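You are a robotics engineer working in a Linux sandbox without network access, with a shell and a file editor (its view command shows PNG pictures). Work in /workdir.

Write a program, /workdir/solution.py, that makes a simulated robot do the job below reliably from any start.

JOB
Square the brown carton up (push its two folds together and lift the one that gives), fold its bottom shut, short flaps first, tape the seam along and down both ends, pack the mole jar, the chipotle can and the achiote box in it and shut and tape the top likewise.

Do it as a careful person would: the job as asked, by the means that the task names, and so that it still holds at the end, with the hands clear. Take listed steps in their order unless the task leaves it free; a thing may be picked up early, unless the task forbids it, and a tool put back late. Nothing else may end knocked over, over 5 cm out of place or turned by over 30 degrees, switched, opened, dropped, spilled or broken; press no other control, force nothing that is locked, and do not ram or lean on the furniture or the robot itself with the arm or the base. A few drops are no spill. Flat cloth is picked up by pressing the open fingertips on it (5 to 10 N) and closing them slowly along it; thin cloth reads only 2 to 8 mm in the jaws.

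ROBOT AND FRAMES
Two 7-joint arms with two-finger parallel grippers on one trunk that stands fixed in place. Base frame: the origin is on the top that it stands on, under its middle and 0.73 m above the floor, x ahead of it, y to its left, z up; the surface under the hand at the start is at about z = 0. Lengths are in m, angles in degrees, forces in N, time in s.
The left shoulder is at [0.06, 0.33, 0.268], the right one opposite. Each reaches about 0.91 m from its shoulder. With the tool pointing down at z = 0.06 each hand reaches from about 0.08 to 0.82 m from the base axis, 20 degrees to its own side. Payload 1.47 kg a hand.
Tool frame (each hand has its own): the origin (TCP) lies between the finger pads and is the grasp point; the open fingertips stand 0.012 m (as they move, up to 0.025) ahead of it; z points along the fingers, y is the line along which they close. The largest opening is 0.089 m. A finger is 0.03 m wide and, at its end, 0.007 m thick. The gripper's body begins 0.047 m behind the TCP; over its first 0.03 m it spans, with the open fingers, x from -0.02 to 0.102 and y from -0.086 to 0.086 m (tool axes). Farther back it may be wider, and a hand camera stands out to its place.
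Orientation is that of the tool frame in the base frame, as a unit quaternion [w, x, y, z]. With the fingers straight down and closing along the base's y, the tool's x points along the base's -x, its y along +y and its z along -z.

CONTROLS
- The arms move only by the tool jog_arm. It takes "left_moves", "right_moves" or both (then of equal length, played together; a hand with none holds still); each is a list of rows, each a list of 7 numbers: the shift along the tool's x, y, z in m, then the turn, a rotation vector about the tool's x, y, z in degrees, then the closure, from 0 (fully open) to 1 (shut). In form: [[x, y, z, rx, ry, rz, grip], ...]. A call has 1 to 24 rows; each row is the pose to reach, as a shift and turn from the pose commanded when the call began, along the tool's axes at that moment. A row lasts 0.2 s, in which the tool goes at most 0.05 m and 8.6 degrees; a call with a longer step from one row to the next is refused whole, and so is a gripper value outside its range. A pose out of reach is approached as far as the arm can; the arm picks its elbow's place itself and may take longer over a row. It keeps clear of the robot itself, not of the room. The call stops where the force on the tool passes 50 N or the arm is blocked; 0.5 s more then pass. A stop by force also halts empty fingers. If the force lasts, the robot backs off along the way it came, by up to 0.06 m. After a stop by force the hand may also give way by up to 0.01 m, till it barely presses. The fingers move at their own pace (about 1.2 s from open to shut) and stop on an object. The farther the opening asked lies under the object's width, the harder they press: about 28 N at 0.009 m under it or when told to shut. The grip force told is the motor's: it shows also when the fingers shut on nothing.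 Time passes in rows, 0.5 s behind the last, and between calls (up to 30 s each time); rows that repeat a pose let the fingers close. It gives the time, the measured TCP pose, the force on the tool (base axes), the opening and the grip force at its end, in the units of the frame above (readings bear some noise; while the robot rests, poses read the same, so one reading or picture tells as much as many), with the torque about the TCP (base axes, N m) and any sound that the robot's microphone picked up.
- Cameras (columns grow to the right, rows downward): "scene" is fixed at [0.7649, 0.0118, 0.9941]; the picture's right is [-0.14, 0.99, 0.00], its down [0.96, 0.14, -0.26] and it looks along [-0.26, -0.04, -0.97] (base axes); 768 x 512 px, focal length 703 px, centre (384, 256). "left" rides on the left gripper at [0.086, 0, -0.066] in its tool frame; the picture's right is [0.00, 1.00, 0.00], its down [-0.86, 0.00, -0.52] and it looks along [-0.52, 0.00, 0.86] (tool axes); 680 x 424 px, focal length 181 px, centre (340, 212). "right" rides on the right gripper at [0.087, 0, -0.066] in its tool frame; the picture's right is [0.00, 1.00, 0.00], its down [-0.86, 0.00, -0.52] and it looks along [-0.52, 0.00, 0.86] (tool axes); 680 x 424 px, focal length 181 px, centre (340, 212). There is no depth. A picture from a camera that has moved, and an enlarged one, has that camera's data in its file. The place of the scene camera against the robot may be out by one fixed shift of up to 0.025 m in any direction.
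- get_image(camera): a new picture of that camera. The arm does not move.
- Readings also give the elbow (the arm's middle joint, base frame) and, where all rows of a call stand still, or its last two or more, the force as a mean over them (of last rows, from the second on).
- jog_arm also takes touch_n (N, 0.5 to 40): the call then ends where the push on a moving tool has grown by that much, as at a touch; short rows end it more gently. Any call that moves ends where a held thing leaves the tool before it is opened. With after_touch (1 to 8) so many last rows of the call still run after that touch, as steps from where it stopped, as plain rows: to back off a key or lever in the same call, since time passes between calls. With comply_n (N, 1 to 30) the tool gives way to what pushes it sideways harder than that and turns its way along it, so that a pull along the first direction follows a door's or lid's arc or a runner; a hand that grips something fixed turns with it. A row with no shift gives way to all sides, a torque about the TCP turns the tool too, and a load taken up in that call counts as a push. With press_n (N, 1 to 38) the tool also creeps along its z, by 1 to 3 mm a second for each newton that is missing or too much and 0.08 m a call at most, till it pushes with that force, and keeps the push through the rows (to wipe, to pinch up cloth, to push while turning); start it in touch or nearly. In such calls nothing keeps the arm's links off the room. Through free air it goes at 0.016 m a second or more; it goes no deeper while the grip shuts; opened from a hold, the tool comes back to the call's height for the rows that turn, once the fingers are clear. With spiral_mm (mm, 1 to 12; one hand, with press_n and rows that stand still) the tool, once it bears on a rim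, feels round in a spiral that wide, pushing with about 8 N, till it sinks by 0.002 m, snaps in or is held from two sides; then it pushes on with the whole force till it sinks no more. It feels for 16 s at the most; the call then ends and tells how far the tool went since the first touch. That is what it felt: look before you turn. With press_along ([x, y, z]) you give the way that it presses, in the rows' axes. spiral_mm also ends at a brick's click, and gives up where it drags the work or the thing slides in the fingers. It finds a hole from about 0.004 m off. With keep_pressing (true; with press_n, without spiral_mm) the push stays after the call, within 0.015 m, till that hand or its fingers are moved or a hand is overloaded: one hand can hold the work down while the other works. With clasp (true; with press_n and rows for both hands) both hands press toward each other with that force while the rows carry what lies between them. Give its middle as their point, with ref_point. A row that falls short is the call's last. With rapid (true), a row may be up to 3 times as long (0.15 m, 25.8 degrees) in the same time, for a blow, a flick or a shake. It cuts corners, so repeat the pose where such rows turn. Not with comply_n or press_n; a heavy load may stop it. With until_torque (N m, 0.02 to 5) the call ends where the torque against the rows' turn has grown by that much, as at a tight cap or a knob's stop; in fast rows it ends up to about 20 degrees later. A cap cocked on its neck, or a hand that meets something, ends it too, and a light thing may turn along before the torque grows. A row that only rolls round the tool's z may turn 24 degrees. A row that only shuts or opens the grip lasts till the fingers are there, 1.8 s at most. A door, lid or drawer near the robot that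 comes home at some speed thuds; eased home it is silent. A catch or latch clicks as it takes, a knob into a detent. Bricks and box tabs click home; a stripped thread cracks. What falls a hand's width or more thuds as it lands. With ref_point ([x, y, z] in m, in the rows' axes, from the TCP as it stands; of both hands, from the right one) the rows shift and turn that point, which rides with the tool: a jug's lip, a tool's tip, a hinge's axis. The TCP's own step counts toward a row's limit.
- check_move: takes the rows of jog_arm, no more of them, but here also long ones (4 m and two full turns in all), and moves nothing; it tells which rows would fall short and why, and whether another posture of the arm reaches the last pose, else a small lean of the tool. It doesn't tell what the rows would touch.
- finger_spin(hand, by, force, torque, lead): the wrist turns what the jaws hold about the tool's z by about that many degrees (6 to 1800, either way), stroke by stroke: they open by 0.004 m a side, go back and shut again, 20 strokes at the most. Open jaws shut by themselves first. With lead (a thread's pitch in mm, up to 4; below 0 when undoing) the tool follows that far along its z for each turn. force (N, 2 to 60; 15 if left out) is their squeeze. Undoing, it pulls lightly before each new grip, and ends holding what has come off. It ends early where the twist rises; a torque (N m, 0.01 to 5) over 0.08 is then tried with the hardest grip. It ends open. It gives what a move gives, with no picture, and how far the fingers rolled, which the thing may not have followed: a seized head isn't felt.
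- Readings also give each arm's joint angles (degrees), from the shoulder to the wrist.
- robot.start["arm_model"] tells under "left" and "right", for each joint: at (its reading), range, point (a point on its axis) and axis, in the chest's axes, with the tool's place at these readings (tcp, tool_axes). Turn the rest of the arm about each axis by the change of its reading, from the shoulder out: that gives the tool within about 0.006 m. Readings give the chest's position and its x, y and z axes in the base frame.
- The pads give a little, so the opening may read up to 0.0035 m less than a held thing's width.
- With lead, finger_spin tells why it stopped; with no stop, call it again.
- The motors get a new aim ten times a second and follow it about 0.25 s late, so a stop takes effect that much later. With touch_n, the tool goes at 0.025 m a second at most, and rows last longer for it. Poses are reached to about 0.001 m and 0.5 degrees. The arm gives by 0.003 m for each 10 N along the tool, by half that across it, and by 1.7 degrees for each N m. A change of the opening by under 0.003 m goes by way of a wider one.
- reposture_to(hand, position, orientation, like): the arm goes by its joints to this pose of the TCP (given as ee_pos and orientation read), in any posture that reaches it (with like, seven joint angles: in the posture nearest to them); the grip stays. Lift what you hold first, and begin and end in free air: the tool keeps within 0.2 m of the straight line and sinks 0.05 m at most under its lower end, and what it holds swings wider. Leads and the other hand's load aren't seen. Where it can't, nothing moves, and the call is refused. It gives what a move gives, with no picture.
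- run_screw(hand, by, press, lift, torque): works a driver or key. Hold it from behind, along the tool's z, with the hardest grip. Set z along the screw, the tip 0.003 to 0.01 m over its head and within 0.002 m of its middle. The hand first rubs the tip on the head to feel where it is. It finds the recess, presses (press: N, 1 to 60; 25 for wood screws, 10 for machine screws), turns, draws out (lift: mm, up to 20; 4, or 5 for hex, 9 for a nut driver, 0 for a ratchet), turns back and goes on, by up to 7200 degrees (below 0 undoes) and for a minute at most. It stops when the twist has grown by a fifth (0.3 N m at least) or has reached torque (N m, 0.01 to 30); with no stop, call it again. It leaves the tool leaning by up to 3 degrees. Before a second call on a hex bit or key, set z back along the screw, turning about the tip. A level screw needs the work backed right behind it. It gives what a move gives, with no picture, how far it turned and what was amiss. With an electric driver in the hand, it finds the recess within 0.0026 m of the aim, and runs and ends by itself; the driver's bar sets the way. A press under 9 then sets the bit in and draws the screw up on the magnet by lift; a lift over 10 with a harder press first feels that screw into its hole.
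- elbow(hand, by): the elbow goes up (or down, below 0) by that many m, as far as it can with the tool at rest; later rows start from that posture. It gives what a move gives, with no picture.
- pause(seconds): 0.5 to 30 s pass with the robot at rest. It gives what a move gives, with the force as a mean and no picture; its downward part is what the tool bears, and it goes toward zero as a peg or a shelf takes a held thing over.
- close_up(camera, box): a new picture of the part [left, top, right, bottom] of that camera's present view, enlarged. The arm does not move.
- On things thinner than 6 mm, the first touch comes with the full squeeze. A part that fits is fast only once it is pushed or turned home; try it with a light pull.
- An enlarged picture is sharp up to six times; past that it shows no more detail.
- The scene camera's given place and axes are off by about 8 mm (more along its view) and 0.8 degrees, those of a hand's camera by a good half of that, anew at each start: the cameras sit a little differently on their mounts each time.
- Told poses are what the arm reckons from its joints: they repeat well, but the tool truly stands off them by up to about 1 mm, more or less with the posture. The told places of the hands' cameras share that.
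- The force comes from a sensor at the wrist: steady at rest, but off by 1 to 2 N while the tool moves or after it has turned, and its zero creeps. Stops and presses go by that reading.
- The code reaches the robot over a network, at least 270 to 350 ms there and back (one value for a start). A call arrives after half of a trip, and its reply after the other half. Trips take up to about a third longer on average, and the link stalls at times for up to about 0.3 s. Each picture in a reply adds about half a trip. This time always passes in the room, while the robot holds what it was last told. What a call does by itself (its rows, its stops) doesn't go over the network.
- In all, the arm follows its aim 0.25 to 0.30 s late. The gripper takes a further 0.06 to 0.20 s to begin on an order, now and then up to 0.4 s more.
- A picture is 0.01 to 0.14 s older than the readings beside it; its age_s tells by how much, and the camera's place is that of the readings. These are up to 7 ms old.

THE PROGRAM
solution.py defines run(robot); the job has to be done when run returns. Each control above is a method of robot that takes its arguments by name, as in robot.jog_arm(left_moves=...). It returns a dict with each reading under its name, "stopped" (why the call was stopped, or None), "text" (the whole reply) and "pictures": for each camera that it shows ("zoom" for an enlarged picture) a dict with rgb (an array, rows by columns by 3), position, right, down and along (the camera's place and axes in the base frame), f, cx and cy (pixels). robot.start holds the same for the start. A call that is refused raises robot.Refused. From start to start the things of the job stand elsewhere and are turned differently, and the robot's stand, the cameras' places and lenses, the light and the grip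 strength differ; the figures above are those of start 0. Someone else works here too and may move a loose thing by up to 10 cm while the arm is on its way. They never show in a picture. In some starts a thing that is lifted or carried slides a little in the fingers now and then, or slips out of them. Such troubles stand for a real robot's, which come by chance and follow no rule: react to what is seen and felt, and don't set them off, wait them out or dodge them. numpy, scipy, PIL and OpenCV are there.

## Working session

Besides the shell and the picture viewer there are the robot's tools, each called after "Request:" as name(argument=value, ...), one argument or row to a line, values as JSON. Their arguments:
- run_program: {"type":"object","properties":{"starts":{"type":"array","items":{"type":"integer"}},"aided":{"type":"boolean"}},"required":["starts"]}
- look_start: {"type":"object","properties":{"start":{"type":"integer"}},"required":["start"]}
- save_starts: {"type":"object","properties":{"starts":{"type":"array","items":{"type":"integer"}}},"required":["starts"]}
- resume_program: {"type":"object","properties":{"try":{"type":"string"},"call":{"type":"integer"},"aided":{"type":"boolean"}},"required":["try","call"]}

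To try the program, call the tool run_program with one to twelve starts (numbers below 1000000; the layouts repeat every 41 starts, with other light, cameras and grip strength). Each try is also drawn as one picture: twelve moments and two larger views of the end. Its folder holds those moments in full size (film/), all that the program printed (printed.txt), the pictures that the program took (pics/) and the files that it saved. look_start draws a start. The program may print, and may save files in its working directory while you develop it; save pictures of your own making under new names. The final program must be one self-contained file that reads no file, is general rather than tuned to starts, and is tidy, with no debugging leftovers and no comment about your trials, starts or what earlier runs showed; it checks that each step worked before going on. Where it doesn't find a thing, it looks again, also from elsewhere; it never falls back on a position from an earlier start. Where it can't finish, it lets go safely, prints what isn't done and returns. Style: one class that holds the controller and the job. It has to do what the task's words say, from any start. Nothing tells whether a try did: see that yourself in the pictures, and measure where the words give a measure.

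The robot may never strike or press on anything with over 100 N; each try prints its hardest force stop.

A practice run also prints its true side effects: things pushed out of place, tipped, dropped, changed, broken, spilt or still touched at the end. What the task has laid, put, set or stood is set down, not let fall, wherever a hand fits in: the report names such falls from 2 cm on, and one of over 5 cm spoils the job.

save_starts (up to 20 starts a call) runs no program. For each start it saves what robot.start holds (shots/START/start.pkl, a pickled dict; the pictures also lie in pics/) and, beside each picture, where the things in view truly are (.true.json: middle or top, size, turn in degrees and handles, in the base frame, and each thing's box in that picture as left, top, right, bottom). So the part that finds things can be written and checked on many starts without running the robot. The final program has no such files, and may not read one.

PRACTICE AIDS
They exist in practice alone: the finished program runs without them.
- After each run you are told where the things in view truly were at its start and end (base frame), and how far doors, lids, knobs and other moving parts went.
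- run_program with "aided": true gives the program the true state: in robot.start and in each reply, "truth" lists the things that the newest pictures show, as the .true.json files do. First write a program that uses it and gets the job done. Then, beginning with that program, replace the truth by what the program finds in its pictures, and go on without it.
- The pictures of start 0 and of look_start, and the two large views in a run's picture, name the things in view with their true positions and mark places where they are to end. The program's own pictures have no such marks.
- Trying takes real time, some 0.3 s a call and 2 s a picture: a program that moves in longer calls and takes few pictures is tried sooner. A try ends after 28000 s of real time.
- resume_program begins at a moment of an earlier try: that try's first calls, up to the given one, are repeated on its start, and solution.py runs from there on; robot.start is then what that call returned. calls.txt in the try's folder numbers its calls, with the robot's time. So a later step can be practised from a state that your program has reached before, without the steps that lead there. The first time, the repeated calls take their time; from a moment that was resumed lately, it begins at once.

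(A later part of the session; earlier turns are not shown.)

View /tmp/m.png

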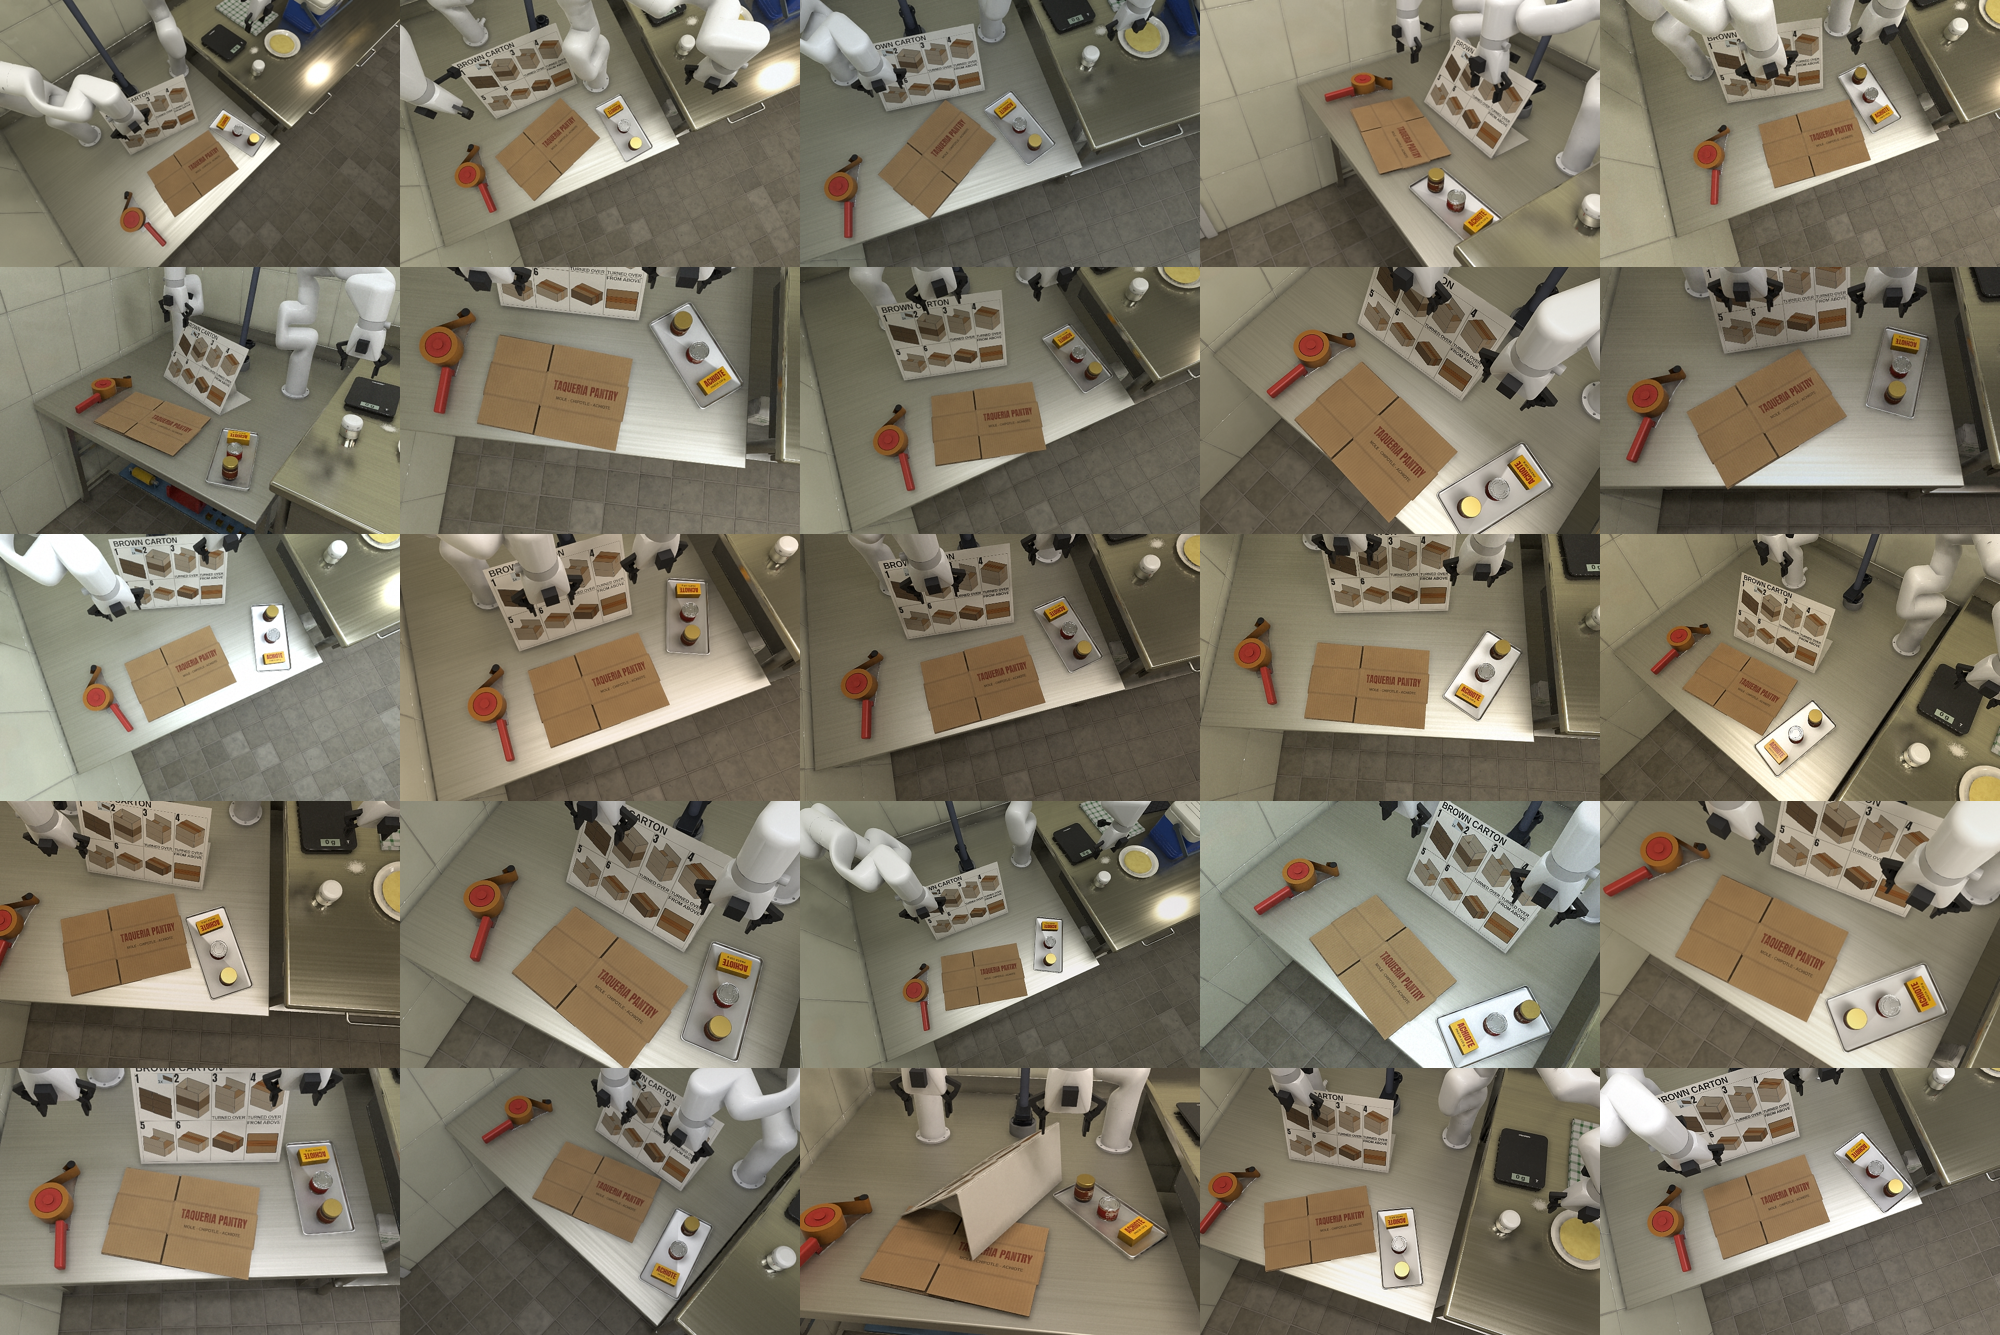

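```bash
cd /workdir; cat > base.py <<'E'
import numpy as np
from scipy.spatial.transform import Rotation as Rot
from PIL import Image
def q2R(q): return Rot.from_quat([q[1],q[2],q[3],q[0]]).as_matrix()
def unit(v): v=np.asarray(v,float); return v/np.linalg.norm(v)
def frame(z,x):
    z=unit(z); x=np.asarray(x,float); x=unit(x-z*(x@z)); return np.column_stack([x,np.cross(z,x),z])
class B:
    def __init__(s,robot):
        s.r=robot; s.o=robot.start
        s.p={h:np.array(s.o[h+'_ee_pos']) for h in('left','right')}
        s.R={h:q2R(s.o[h+'_orientation']) for h in('left','right')}
        s.g={h:0. for h in('left','right')}
    def go(s,h,p,R=None,g=None,step=.045,**kw):
        R=s.R[h] if R is None else R; g=s.g[h] if g is None else g; p=np.array(p,float)
        while True:
            d=s.R[h].T@(p-s.p[h]); w=np.degrees(Rot.from_matrix(s.R[h].T@R).as_rotvec())
            n=int(max(1,np.ceil(np.linalg.norm(d)/step),np.ceil(np.linalg.norm(w)/8)))
            m=min(n,24)
            rows=[list(map(float,[*(d*i/n),*(w*i/n),g])) for i in range(1,m+1)]
            s.o=s.r.jog_arm(**{h+'_moves':rows},**kw); s.g[h]=g
            s.p[h]=np.array(s.o[h+'_ee_pos']); s.R[h]=q2R(s.o[h+'_orientation'])
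            if s.o['stopped']: print('stopped',s.o['stopped']); return s.o
            if m==n: return s.o
def proj(c,P):
    d=np.asarray(P,float)-c['position']; z=d@c['along']
    return np.stack([c['cx']+c['f']*(d@c['right'])/z,c['cy']+c['f']*(d@c['down'])/z],-1)
E
cat base.py > solution.py; cat >> solution.py <<'E'
def run(robot):
    import os,pickle
    print(os.getcwd(), os.listdir('.'))
    b=B(robot)
    o=b.go('left',[0.45,0.35,0.35])
    print(o['text']); print(o.keys(), o['pictures'].keys())
    print(o.get('truth'))
    z=robot.close_up(camera='scene',box=[260,0,560,200]); print(z['text'])
    z=robot.close_up(camera='scene',box=[20,100,220,240])
    b.go('right',[0.50,-0.46,0.16],frame([0,0,-1],[-1,0,0]))
    z=robot.close_up(camera='right',box=[200,40,480,340])
    # look at the leaflet
    b.go('right',[0.50,-0.2,0.25])
    b.go('right',[0.50,-0.1,0.25],frame([0,0,-1],[0,1,0]))
    b.go('right',[0.47,-0.07,0.2],frame([-.4,0.08,-1],[1,-0.2,0]))
    print(b.o['text'])
    z=robot.get_image(camera='right')
    z=robot.close_up(camera='right',box=[140,40,540,340])
E
```

```text
(no output)
```

Request:
run_program(
  starts=[0],
  aided=true,
)

```text
start 0: the program ran to its end; ended at 17 s after 10 calls; force stops 0; side effects: none; picture: runs/004_start0/film.png
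truly, at the start (base frame, m): mole jar middle [0.597, 0.339, 0.038], turned 9.0 degrees; brown carton inside top [0.571, -0.202, 0.089], turned 84.0 degrees; chipotle can middle [0.595, 0.244, 0.027], turned -9.0 degrees; achiote box middle [0.593, 0.149, 0.019], turned 3.0 degrees; brown carton left top flap middle [0.433, -0.222, 0.009], turned to 0.0 degrees (shut 90.0, open 0.0); brown carton left wall middle [0.523, -0.232, 0.009], turned to 2.0 degrees (shut 90.0, open 0.0); brown carton front top flap middle [0.433, -0.187, 0.002], turned to 0.0 degrees (shut 90.0, open 0.0); brown carton back top flap middle [0.452, -0.018, 0.012], turned to 0.0 degrees (shut 90.0, open 0.0); carton leaflet middle [0.247, -0.018, 0.133], turned 78.0 degrees; brown carton left bottom flap middle [0.612, -0.242, 0.009], turned to 0.0 degrees (shut 90.0, open 0.0); red tape gun middle [0.494, -0.458, 0.029], turned 170.0 degrees; brown carton back wall middle [0.546, -0.029, 0.012], turned to 178.0 degrees (shut 90.0, open 0.0); brown carton front bottom flap middle [0.62, -0.208, 0.002], turned to 0.0 degrees (shut 90.0, open 0.0); aluminum tray middle [0.595, 0.244, 0.007], turned -1.0 degrees; brown carton back bottom flap middle [0.639, -0.039, 0.012], turned to 0.0 degrees (shut 90.0, open 0.0)
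truly, at the end (base frame, m): mole jar middle [0.597, 0.339, 0.038], turned 9.0 degrees; brown carton inside top [0.571, -0.202, 0.089], turned 84.0 degrees; chipotle can middle [0.595, 0.244, 0.027], turned -9.0 degrees; achiote box middle [0.593, 0.149, 0.019], turned 3.0 degrees; brown carton back top flap middle [0.452, -0.018, 0.012], turned to 0.0 degrees (shut 90.0, open 0.0); brown carton back wall middle [0.546, -0.029, 0.012], turned to 178.0 degrees (shut 90.0, open 0.0); brown carton front top flap middle [0.433, -0.187, 0.002], turned to 0.0 degrees (shut 90.0, open 0.0); brown carton left top flap middle [0.433, -0.222, 0.009], turned to 0.0 degrees (shut 90.0, open 0.0); carton leaflet middle [0.247, -0.018, 0.133], turned 78.0 degrees; brown carton back bottom flap middle [0.639, -0.039, 0.012], turned to 0.0 degrees (shut 90.0, open 0.0); brown carton left wall middle [0.523, -0.232, 0.009], turned to 2.0 degrees (shut 90.0, open 0.0); brown carton front bottom flap middle [0.62, -0.208, 0.002], turned to 0.0 degrees (shut 90.0, open 0.0); brown carton left bottom flap middle [0.612, -0.242, 0.009], turned to 0.0 degrees (shut 90.0, open 0.0); aluminum tray middle [0.595, 0.244, 0.007], turned -1.0 degrees; red tape gun middle [0.494, -0.458, 0.029], turned 170.0 degrees; kitchen scale middle [0.1, 0.57, 0.179], turned 94.0 degrees
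truly, parts that move: brown carton left top flap turns from 90 (shut) to 0 (open) degrees: 0 at the start, 0 to 0 on the way, 0 at the end; brown carton left wall turns from 90 (shut) to 0 (open) degrees: 2 at the start, 2 to 2 on the way, 2 at the end; brown carton front top flap turns from 90 (shut) to 0 (open) degrees: 0 at the start, 0 to 0 on the way, 0 at the end; brown carton back top flap turns from 90 (shut) to 0 (open) degrees: 0 at the start, 0 to 0 on the way, 0 at the end; brown carton left bottom flap turns from 90 (shut) to 0 (open) degrees: 0 at the start, 0 to 0 on the way, 0 at the end; brown carton back wall turns from 90 (shut) to 0 (open) degrees: 178 at the start, 178 to 178 on the way, 178 at the end; brown carton front bottom flap turns from 90 (shut) to 0 (open) degrees: 0 at the start, 0 to 0 on the way, 0 at the end; brown carton back bottom flap turns from 90 (shut) to 0 (open) degrees: 0 at the start, 0 to 0 on the way, 0 at the end
99, 0.0], 'pivot': [0.476, -0.192, 0.002], 'now': 0.0, 'shut_open': [90.0, 0.0]}, {'name': 'brown carton left bottom flap', 'centre': [0.612, -0.242, 0.009], 'handles': [[0.65, -0.219, 0.01]], 'moves': 'turns', 'axis': [0.11, 0.99, 0.03], 'pivot': [0.569, -0.238, 0.009], 'now': 0.0, 'shut_open': [90.0, 0.0]}, {'name': 'red tape gun', 'centre': [0.494, -0.458, 0.029], 'size': [0.307, 0.125, 0.058], 'yaw': 170.0, 'tilt': 0, 'foot_top_z': [0.0, 0.058], 'handles': [[0.589, -0.457, 0.029]]}, {'name': 'brown carton front bottom flap', 'centre': [0.62, -0.208, 0.002], 'handles': [[0.65, -0.251, 0.002]], 'moves': 'turns', 'axis': [-0.11, -0.99, 0.0], 'pivot': [0.577, -0.203, 0.002], 'now': 0.0, 'shut_open': [90.0, 0.0]}, {'name': 'brown carton back top flap', 'centre': [0.452, -0.018, 0.012], 'handles': [[0.418, -0.014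, 0.012]], 'moves': 'turns', 'axis': [-0.11, -0.99, 0.0], 'pivot': [0.495, -0.023, 0.012], 'now': 0.0, 'shut_open': [90.0, 0.0]}, {'name': 'brown carton back wall', 'centre': [0.546, -0.029, 0.012], 'moves': 'turns', 'axis': [0.99, -0.11, 0.0], 'pivot': [0.559, 0.091, 0.01], 'now': 178.0, 'shut_open': [90.0, 0.0]}, {'name': 'carton leaflet', 'centre': [0.247, -0.018, 0.133], 'size': [0.42, 0.193, 0.265], 'yaw': 78.0, 'tilt': 0, 'foot_top_z': [0.0, 0.265]}, {'name': 'aluminum tray', 'centre': [0.595, 0.244, 0.007], 'size': [0.15, 0.3, 0.014], 'yaw': -1.0, 'tilt': 0, 'foot_top_z': [0.0, 0.014]}, {'name': 'brown carton back bottom flap', 'centre': [0.639, -0.039, 0.012], 'handles': [[0.678, -0.004, 0.012]], 'moves': 'turns', 'axis': [0.11, 0.99, 0.0], 'pivot': [0.596, -0.034, 0.012], 'now': 0.0, 'shut_open': [90.0, 0.0]}]
2.56 times; it has an f, cx and cy of its own
time: 15.3
left_ee_pos: [0.4506, 0.3491, 0.3499]
left_orientation: [-0.001, 0.0, 1.0, 0.001]
left_wrist_force: [-0.1, -0.1, 0.0]
left_torque: [0.01, 0.0, -0.01]
left_gripper_width: 0.0888
left_gripper_force: 0.2
left_joint angles: [28.7, -19.1, -26.0, 114.0, -8.3, 83.4, -175.0]
left_elbow: [0.0259, 0.3751, 0.5602]
right_ee_pos: [0.4694, -0.0696, 0.2011]
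right_orientation: [-0.019, 0.977, -0.093, -0.191]
right_wrist_force: [0.3, 1.6, -0.5]
right_torque: [-0.21, 0.08, 0.1]
right_gripper_width: 0.0888
right_gripper_force: 0.0
right_joint angles: [159.5, -29.0, -122.8, 97.3, -8.0, 81.9, 49.6]
right_elbow: [0.232, -0.347, 0.511]
right joints allow a turn about the tool's z of: [130.0, -260.0]
chest position: [0.0001, 0.0001, 0.268]
chest axes: [[1.0, 0.0, 0.0], [0.0, 1.0, 0.0], [0.0, 0.0, 1.0]]
```

```bash
cd /workdir/runs/004_start0; ls . pics film; cut -c1-400 printed.txt | head -30; cat calls.txt | cut -c1-200
```

```text
.:
calls.txt
film
film.png
pics
printed.txt
solution.py

film:
00_0s.png
01_0s.png
02_6s.png
03_6s.png
04_6s.png
05_6s.png
06_12s.png
07_12s.png
08_12s.png
09_12s.png
10_17s.png
11_17s.png

pics:
000_left.json
000_left.png
000_right.json
000_right.png
000_scene.json
000_scene.png
002_zoom.json
002_zoom.png
003_zoom.json
003_zoom.png
006_zoom.json
006_zoom.png
011_right.json
011_right.png
012_zoom.json
012_zoom.png
/workdir/runs/004_start0 ['.link', 'solution.py', 'printed.txt', 'pics']
time: 2.7
left_ee_pos: [0.4506, 0.349, 0.3499]
left_orientation: [-0.001, 0.0, 1.0, 0.001]
left_wrist_force: [0.1, -0.1, -0.2]
left_torque: [0.02, 0.01, -0.01]
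left_gripper_width: 0.0888
left_gripper_force: 0.1
left_joint angles: [28.8, -19.1, -26.0, 114.0, -8.3, 83.4, -175.0]
left_elbow: [0.0259, 0.3751, 0.5602]
right_ee_pos: [0.4525, -0.2598, 0.2793]
right_orientation: [-0.002, 0.002, 1.0, 0.001]
right_wrist_force: [0.0, 0.4, 0.0]
right_torque: [-0.06, 0.0, 0.0]
right_gripper_width: 0.0888
right_gripper_force: 0.1
right_joint angles: [88.3, -40.1, -60.4, 121.9, -34.2, 82.3, -139.7]
right_elbow: [0.101, -0.4999, 0.509]
left joints allow a turn about the tool's z of: [0.0, -360.0]
chest position: [0.0001, 0.0001, 0.268]
chest axes: [[1.0, 0.0, 0.0], [0.0, 1.0, 0.0], [0.0, 0.0, 1.0]]
dict_keys(['stopped', 'text', 'time', 'left_ee_pos', 'left_orientation', 'left_wrist_force', 'left_torque', 'left_gripper_width', 'left_gripper_force', 'left_joint angles', 'left_elbow', 'right_ee_pos', 'right_orientation', 'right_wrist_force', 'right_torque', 'right_gripper_width', 'right_gripper_force', 'right_joint angles', 'right_elbow', "left joints allow a turn about the tool's z of", 'chest
[{'name': 'mole jar', 'centre': [0.597, 0.339, 0.038], 'size': [0.054, 0.054, 0.068], 'yaw': 9.0, 'tilt': 0, 'foot_top_z': [0.004, 0.072]}, {'name': 'brown carton inside', 'top': [0.571, -0.202, 0.089], 'size': [0.228, 0.158], 'yaw': 84.0}, {'name': 'chipotle can', 'centre': [0.595, 0.244, 0.027], 'size': [0.056, 0.056, 0.046], 'yaw': -9.0, 'tilt': 0, 'foot_top_z': [0.004, 0.05]}, {'name': 'achiot
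2.56 times; it has an f, cx and cy of its own
time: 15.3
left_ee_pos: [0.4506, 0.3491, 0.3499]
left_orientation: [-0.001, 0.0, 1.0, 0.001]
left_wrist_force: [-0.1, -0.1, 0.0]
left_torque: [0.01, 0.0, -0.01]
left_gripper_width: 0.0888
1 2.7 s jog_arm
2 3.1 s close_up
3 3.6 s close_up
4 5.8 s jog_arm
5 6.2 s close_up
6 8.6 s jog_arm
7 11.9 s jog_arm
8 15.3 s jog_arm
9 15.7 s get_image
10 16.2 s close_up
```

View /workdir/runs/004_start0/film.png

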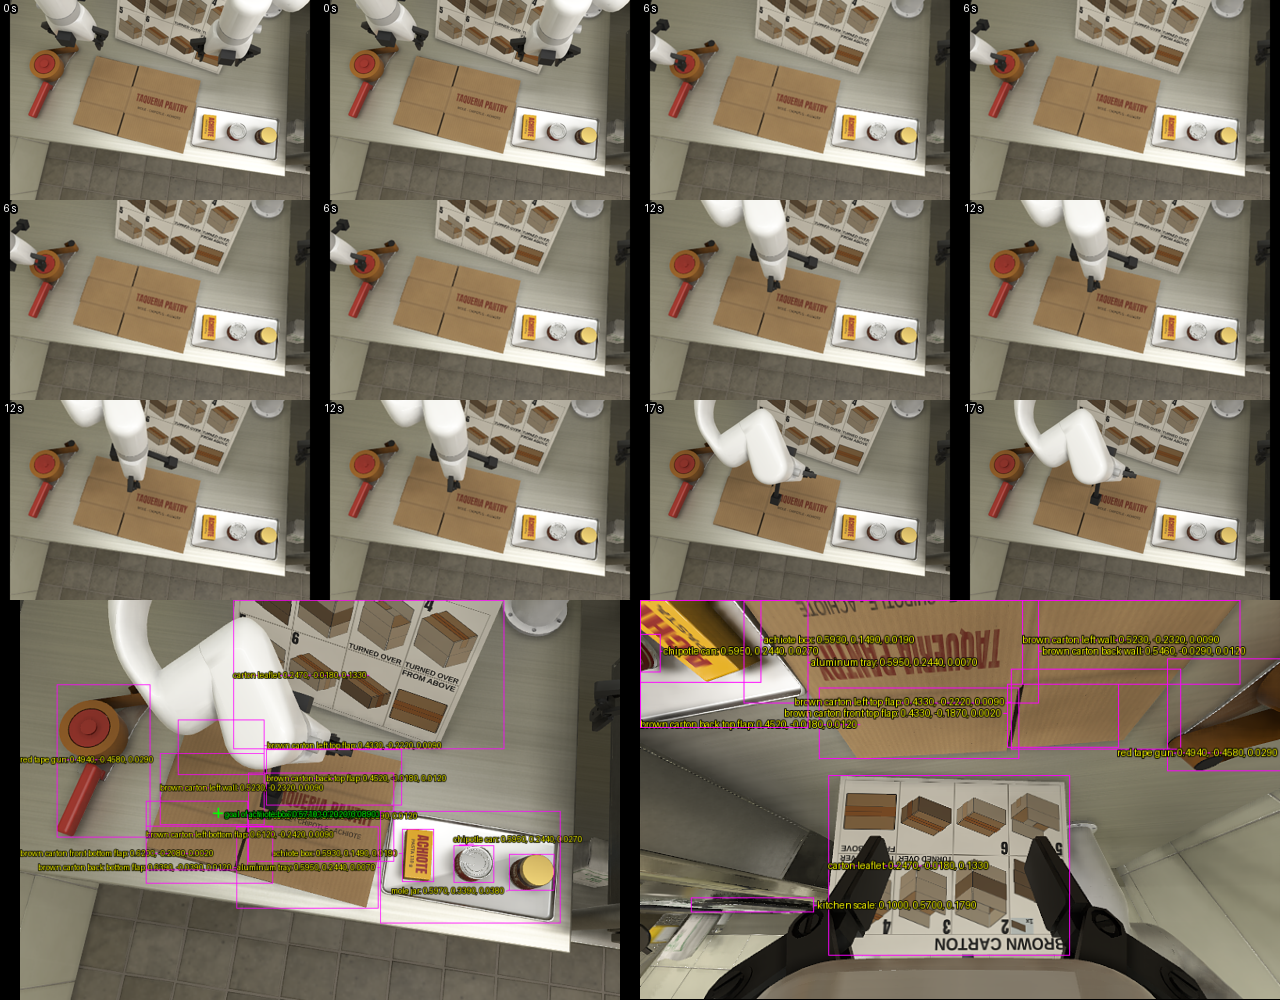

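```bash
cd /workdir/runs/004_start0; python3 -c "
from PIL import Image
a=Image.open('pics/012_zoom.png').rotate(180);b=Image.open('pics/003_zoom.png');c=Image.open('pics/006_zoom.png');d=Image.open('pics/002_zoom.png')
print(a.size,b.size,c.size,d.size)
W=Image.new('RGB',(1540,1030));W.paste(a,(0,0));W.paste(b,(770,0));W.paste(c,(0,515));W.paste(d,(770,515));W.save('/tmp/m.png')"
```

```text
(680, 424) (768, 512) (680, 424) (768, 512)
```

View /tmp/m.png

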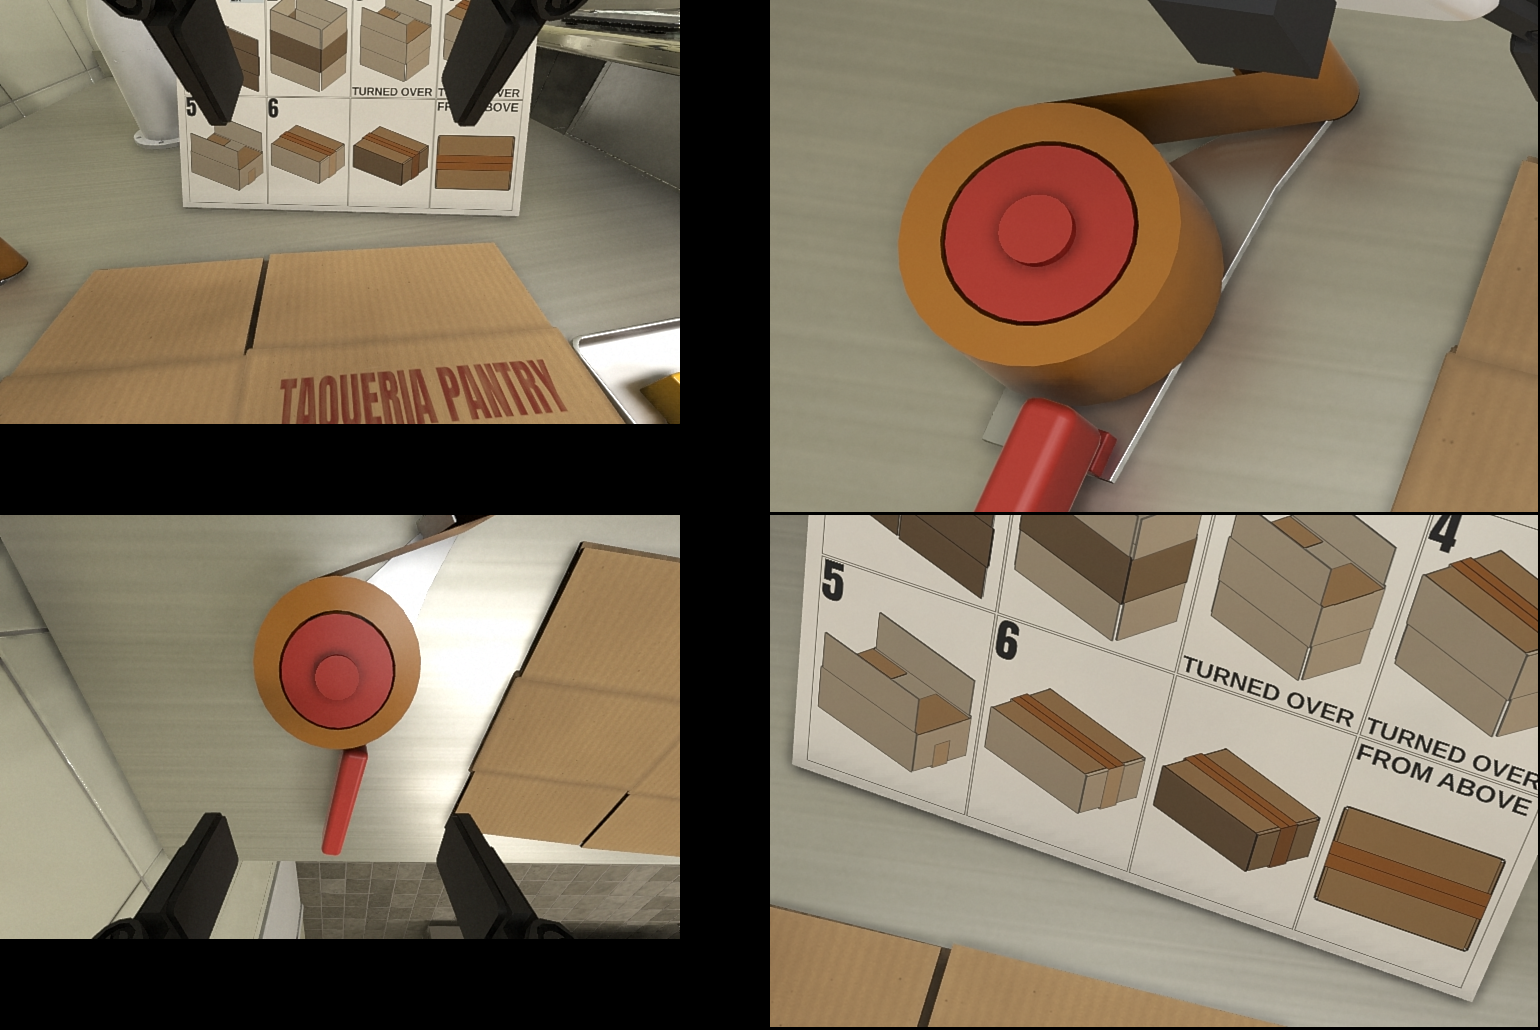

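```bash
cd /workdir; cat base.py > solution.py; cat >> solution.py <<'E'
def zoom(robot,cam,P,half):
    c=robot.get_image(camera=cam)['pictures'][cam]
    u=proj(c,P); d=(np.array(P)-c['position'])@c['along']; r=half*c['f']/d
    H,W=c['rgb'].shape[:2]
    box=[max(0,int(u[0]-1.6*r)),max(0,int(u[1]-r)),min(W,int(u[0]+1.6*r)),min(H,int(u[1]+r))]
    return robot.close_up(camera=cam,box=box)
def run(robot):
    b=B(robot)
    N=[0.37,-0.41,0.03]
    b.go('left',[0.45,0.25,0.35])
    b.go('right',[0.42,-0.42,0.16],frame([-.5,0,-.86],[-1,0,0]))
    zoom(robot,'right',N,0.05)
    b.go('right',[0.52,-0.45,0.25],frame([-.5,0,-.86],[-1,0,0]))
    zoom(robot,'right',[0.49,-0.458,0.03],0.18)
    b.go('right',[0.33,-0.42,0.13],frame([0,0,-1],[-1,0,0]))
    zoom(robot,'right',N,0.05)
    b.go('right',[0.36,-0.47,0.13],frame([0,0,-1],[-.3,-1,0]))
    zoom(robot,'right',N,0.05)
    b.go('right',[0.38,-0.36,0.13],frame([0,0,-1],[-1,0,0]))
    b.go('right',[0.40,-0.35,0.12],frame([0,0,-1],[0,1,0]))
    zoom(robot,'right',N,0.05)
    b.go('right',[0.50,-0.2,0.3])
    b.go('right',[0.47,-0.12,0.36],frame([-.8,0.16,-1],[1,-0.2,0]))
    zoom(robot,'right',[0.24,-0.12,0.2],0.08)
    zoom(robot,'right',[0.26,0.05,0.2],0.09)
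E
cat > mont.py <<'E'
import sys
from PIL import Image,ImageDraw
def mont(files,cols,w,out='/tmp/m.png'):
    ims=[Image.open(f).convert('RGB') for f in files]
    h=int(w*2/3); rows=(len(ims)+cols-1)//cols
    W=Image.new('RGB',(cols*w,rows*h))
    for i,(im,f) in enumerate(zip(ims,files)):
        s=min(w/im.width,h/im.height); im=im.resize((int(im.width*s),int(im.height*s)),Image.LANCZOS)
        ImageDraw.Draw(im).text((3,3),f.split('/')[-1],fill=(255,255,0))
        W.paste(im,((i%cols)*w,(i//cols)*h))
    W.save(out)
if __name__=='__main__': mont(sys.argv[3:],int(sys.argv[1]),int(sys.argv[2]))
E
```

```text
(no output)
```

Request:
run_program(
  starts=[0],
  aided=true,
)

```text
start 0: the program ran to its end; ended at 28 s after 23 calls; force stops 0; side effects: none; picture: runs/005_start0/film.png
truly, at the start (base frame, m): mole jar middle [0.597, 0.339, 0.038], turned 9.0 degrees; brown carton inside top [0.571, -0.202, 0.089], turned 84.0 degrees; chipotle can middle [0.595, 0.244, 0.027], turned -9.0 degrees; achiote box middle [0.593, 0.149, 0.019], turned 3.0 degrees; brown carton left top flap middle [0.433, -0.222, 0.009], turned to 0.0 degrees (shut 90.0, open 0.0); brown carton left wall middle [0.523, -0.232, 0.009], turned to 2.0 degrees (shut 90.0, open 0.0); brown carton front top flap middle [0.433, -0.187, 0.002], turned to 0.0 degrees (shut 90.0, open 0.0); brown carton back top flap middle [0.452, -0.018, 0.012], turned to 0.0 degrees (shut 90.0, open 0.0); carton leaflet middle [0.247, -0.018, 0.133], turned 78.0 degrees; brown carton left bottom flap middle [0.612, -0.242, 0.009], turned to 0.0 degrees (shut 90.0, open 0.0); red tape gun middle [0.494, -0.458, 0.029], turned 170.0 degrees; brown carton back wall middle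 [0.546, -0.029, 0.012], turned to 178.0 degrees (shut 90.0, open 0.0); brown carton front bottom flap middle [0.62, -0.208, 0.002], turned to 0.0 degrees (shut 90.0, open 0.0); aluminum tray middle [0.595, 0.244, 0.007], turned -1.0 degrees; brown carton back bottom flap middle [0.639, -0.039, 0.012], turned to 0.0 degrees (shut 90.0, open 0.0)
truly, at the end (base frame, m): mole jar middle [0.597, 0.339, 0.038], turned 9.0 degrees; brown carton inside top [0.571, -0.202, 0.089], turned 84.0 degrees; chipotle can middle [0.595, 0.244, 0.027], turned -9.0 degrees; achiote box middle [0.593, 0.149, 0.019], turned 3.0 degrees; dial middle [0.36, 0.56, 0.218], turned to 0.0 degrees (shut 0.0, open 355.0); brown carton back top flap middle [0.452, -0.018, 0.012], turned to 0.0 degrees (shut 90.0, open 0.0); kitchen timer middle [0.36, 0.56, 0.187], turned 80.0 degrees; brown carton front top flap middle [0.433, -0.187, 0.002], turned to 0.0 degrees (shut 90.0, open 0.0); carton leaflet middle [0.247, -0.018, 0.133], turned 78.0 degrees; brown carton left top flap middle [0.433, -0.222, 0.009], turned to 0.0 degrees (shut 90.0, open 0.0); brown carton back wall middle [0.546, -0.029, 0.012], turned to 178.0 degrees (shut 90.0, open 0.0); brown carton left wall middle [0.523, -0.232, 0.009], turned to 2.0 degrees (shut 90.0, open 0.0); aluminum tray middle [0.595, 0.244, 0.007], turned -1.0 degrees; brown carton back bottom flap middle [0.639, -0.039, 0.012], turned to 0.0 degrees (shut 90.0, open 0.0); brown carton front bottom flap middle [0.62, -0.208, 0.002], turned to 0.0 degrees (shut 90.0, open 0.0); brown carton left bottom flap middle [0.612, -0.242, 0.009], turned to 0.0 degrees (shut 90.0, open 0.0)
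truly, parts that move: brown carton left top flap turns from 90 (shut) to 0 (open) degrees: 0 at the start, 0 to 0 on the way, 0 at the end; brown carton left wall turns from 90 (shut) to 0 (open) degrees: 2 at the start, 2 to 2 on the way, 2 at the end; brown carton front top flap turns from 90 (shut) to 0 (open) degrees: 0 at the start, 0 to 0 on the way, 0 at the end; brown carton back top flap turns from 90 (shut) to 0 (open) degrees: 0 at the start, 0 to 0 on the way, 0 at the end; brown carton left bottom flap turns from 90 (shut) to 0 (open) degrees: 0 at the start, 0 to 0 on the way, 0 at the end; brown carton back wall turns from 90 (shut) to 0 (open) degrees: 178 at the start, 178 to 178 on the way, 178 at the end; brown carton front bottom flap turns from 90 (shut) to 0 (open) degrees: 0 at the start, 0 to 0 on the way, 0 at the end; brown carton back bottom flap turns from 90 (shut) to 0 (open) degrees: 0 at the start, 0 to 0 on the way, 0 at the end
```

```bash
cd /workdir; python3 mont.py 3 660 $(ls -d runs/* | tail -1)/pics/*zoom.png
```

```text
(no output)
```

View /tmp/m.png

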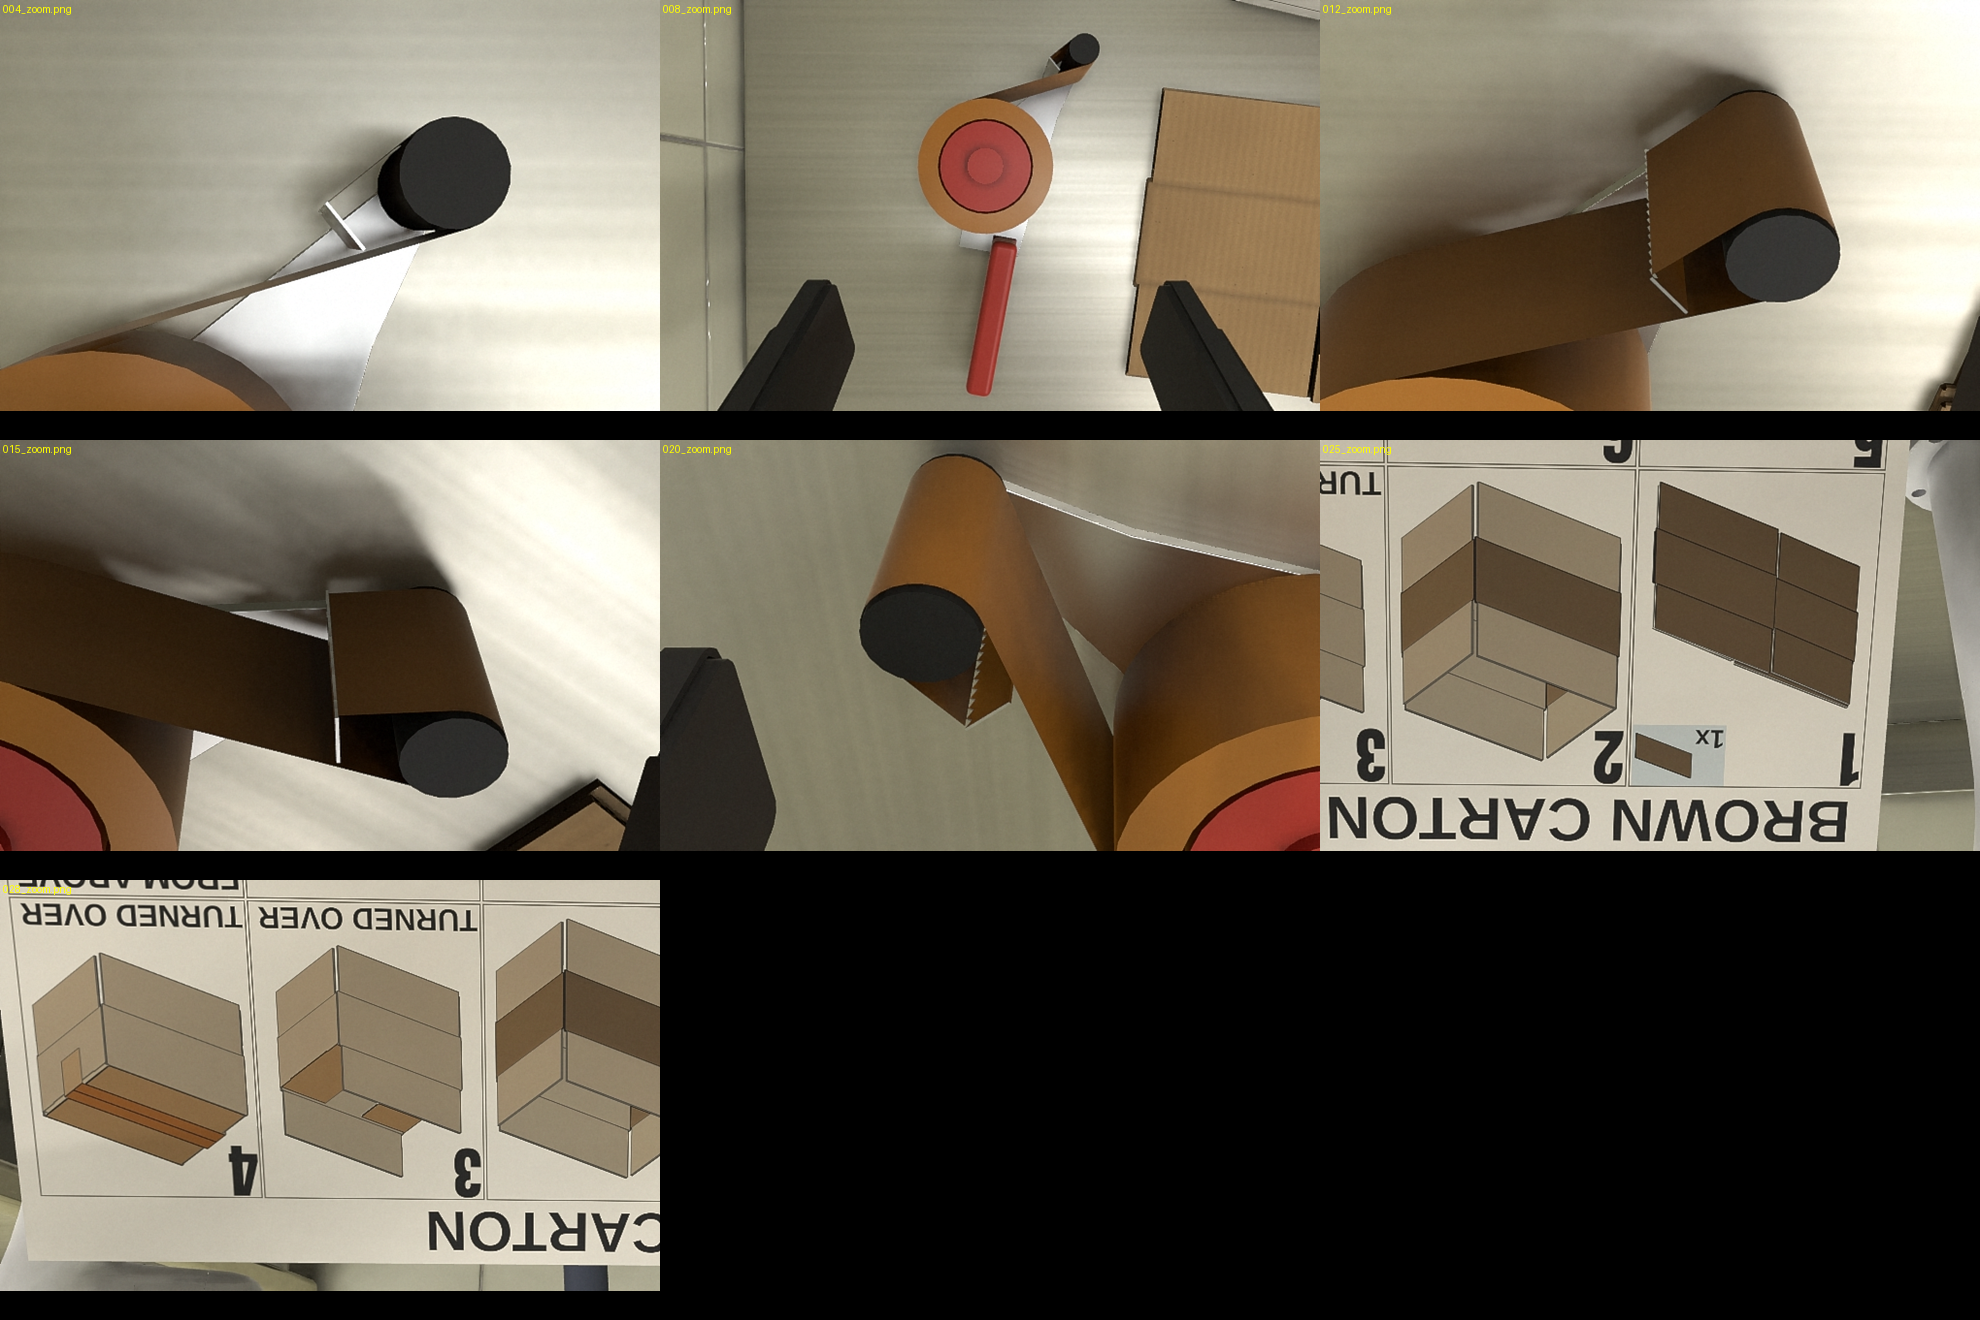

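```bash
mkdir -p /workdir/dev; cd /workdir
cat > dev/lib.py <<'E'
import numpy as np, pickle
from scipy.spatial.transform import Rotation as Rot
HANDS=('left','right')
np.set_printoptions(precision=4,suppress=True,linewidth=160)
def q2R(q): return Rot.from_quat([q[1],q[2],q[3],q[0]]).as_matrix()
def unit(v): v=np.asarray(v,float); return v/np.linalg.norm(v)
def V(*a): return np.array(a,float)
def rot(axis,deg): return Rot.from_rotvec(unit(axis)*np.radians(deg)).as_matrix()
def rotvec(R): return np.degrees(Rot.from_matrix(R).as_rotvec())
def frame(z,x):
    z=unit(z); x=np.asarray(x,float); x=unit(x-z*(x@z)); return np.column_stack([x,np.cross(z,x),z])
def proj(c,P):
    d=np.asarray(P,float)-c['position']; z=d@c['along']
    return np.stack([c['cx']+c['f']*(d@c['right'])/z,c['cy']+c['f']*(d@c['down'])/z],-1)
UP=V(0,0,1)
class B:
    def __init__(s,robot):
        s.r=robot; s.o=robot.start; s.p={}; s.R={}; s.T={}
        if 'left_ee_pos' not in s.o: s.o=robot.pause(seconds=0.5)
        for h in HANDS: s.sync(h)
        s.g={h:(1. if s.o[h+'_gripper_force']>5 else float(np.clip(1-s.o[h+'_gripper_width']/0.0888,0,1))) for h in HANDS}
    def sync(s,h):
        s.p[h]=np.array(s.o[h+'_ee_pos']); s.R[h]=q2R(s.o[h+'_orientation'])
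    def F(s,h): return np.array(s.o[h+'_wrist_force'])
    def move(s,step=.04,turn=7.5,**kw):
        """paths: left=/right= lists of (p,R,g)"""
        paths={h:kw.pop(h) for h in HANDS if h in kw}
        paths={h:([w] if isinstance(w,tuple) else w) for h,w in paths.items()}
        cur={h:(s.p[h],s.R[h],s.g[h]) for h in paths}; rows={h:[] for h in paths}
        for k in range(len(next(iter(paths.values())))):
            nxt={}; n=1
            for h in paths:
                w=tuple(paths[h][k])+(None,)*3
                nxt[h]=tuple(cur[h][i] if w[i] is None else (np.array(w[i],float) if i<2 else w[i]) for i in range(3))
                n=max(n,int(np.ceil(np.linalg.norm(nxt[h][0]-cur[h][0])/step-1e-6)),int(np.ceil(np.linalg.norm(rotvec(cur[h][1].T@nxt[h][1]))/turn-1e-6)))
            for h in paths:
                w=np.radians(rotvec(cur[h][1].T@nxt[h][1]))
                rows[h]+=[(cur[h][0]+(nxt[h][0]-cur[h][0])*i/n,cur[h][1]@Rot.from_rotvec(w*i/n).as_matrix(),nxt[h][2]) for i in range(1,n+1)]
            cur=nxt
        N=len(next(iter(rows.values())))
        for a in range(0,N,22):
            args={h+'_moves':[[*map(float,s.R[h].T@(p-s.p[h])),*map(float,rotvec(s.R[h].T@R)),float(g)] for p,R,g in rows[h][a:a+22]] for h in rows}
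            s.o=s.r.jog_arm(**args,**kw)
            for h in rows:
                s.p[h],s.R[h],s.g[h]=rows[h][a:a+22][-1]
                e=np.linalg.norm(s.p[h]-s.o[h+'_ee_pos']); ea=np.linalg.norm(rotvec(s.R[h].T@q2R(s.o[h+'_orientation'])))
                if s.o['stopped'] or 'press_n' in kw or e>0.008 or ea>4:
                    if not s.o['stopped'] and 'press_n' not in kw: print('short',h,e,ea,s.o['text'].split('time:')[0])
                    s.sync(h)
            if s.o['stopped']:
                print('stopped:',s.o['stopped']); return False
        return True
    def go(s,h,p=None,R=None,g=None,**kw): return s.move(**{h:(p,R,g)},**kw)
    def truth(s,cams=('scene',)):
        s.T={}
        for c in cams:
            o=s.r.get_image(camera=c)
            for t in o.get('truth',[]): s.T[t['name'].replace('brown carton ','')]=t
        return s.T
    def show(s,tag='',cams=('scene',)):
        T=s.truth(cams)
        print(tag,'t=%.0f'%s.o['time'],{''.join(w[:2] for w in n.split()[:2]):t['now'] for n,t in T.items() if 'now' in t and ('flap' in n or 'wall' in n)},T.get('inside',{}).get('top'),T.get('inside',{}).get('yaw'),'FL',s.F('left'),'FR',s.F('right'))
    def zoom(s,cam,P,half):
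        c=s.r.get_image(camera=cam)['pictures'][cam]
        u=proj(c,P); d=(np.array(P)-c['position'])@c['along']; r=half*c['f']/d
        H,W=c['rgb'].shape[:2]
        box=[max(0,int(u[0]-1.6*r)),max(0,int(u[1]-r)),min(W,int(u[0]+1.6*r)),min(H,int(u[1]+r))]
        return s.r.close_up(camera=cam,box=box)
E
cat > solution.py <<'E'
import sys; sys.path.insert(0,'/workdir/dev')
from lib import *
def run(robot):
    b=B(robot)
    T=b.truth(('scene','right','left'))
    bw=T['back wall']; a=unit(bw['axis']); u=np.cross(UP,a)
    C=np.array(bw['pivot']); C[2]=0; A=C-0.41*u; Bp=C-0.17*u
    print(A,Bp,C)
    # gripper silhouettes
    b.move(left=([.5,.25,.33],None,0),right=([.5,-.15,.3],frame(-UP,[-1,0,0]),1))
    b.go('left',[.5,.1,.33],frame([0,-.86,.5],[0,0,-1])@np.eye(3)) if False else None
    b.go('left',[.5,.12,.28],frame([0,-.7,-.7],[0,1,0]))
    b.zoom('left',[.5,-.15,.40],.16)
    b.go('right',None,frame(-UP,[0,-1,0]))
    b.zoom('left',[.5,-.15,.36],.1)
    b.go('right',g=0)
    b.zoom('left',[.5,-.15,.36],.1)
    print(b.o['text'])
    RL=frame(-UP,u); RR=frame(-UP,-u)
    b.move(left=(C+.035*u+.1*UP,RL,1),right=(A-.035*u+.1*UP,RR,1))
    for h in HANDS:
        b.go(h,b.p[h]-.06*UP)
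        b.go(h,b.p[h]-.03*UP,step=.002,touch_n=3); print(h,b.p[h],b.F(h))
        b.go(h,b.p[h]+.002*UP)
    b.go('right',b.p['right']+.017*u,step=.005); b.show('r')
    z0=b.p['left'][2]
    for d in (.022,.018,.016,.014,.012):
        b.go('left',C+d*u+z0*UP,step=.002,touch_n=8); b.show(d)
        if b.o['stopped']: break
    print(b.p)
E
```

```text
(no output)
```

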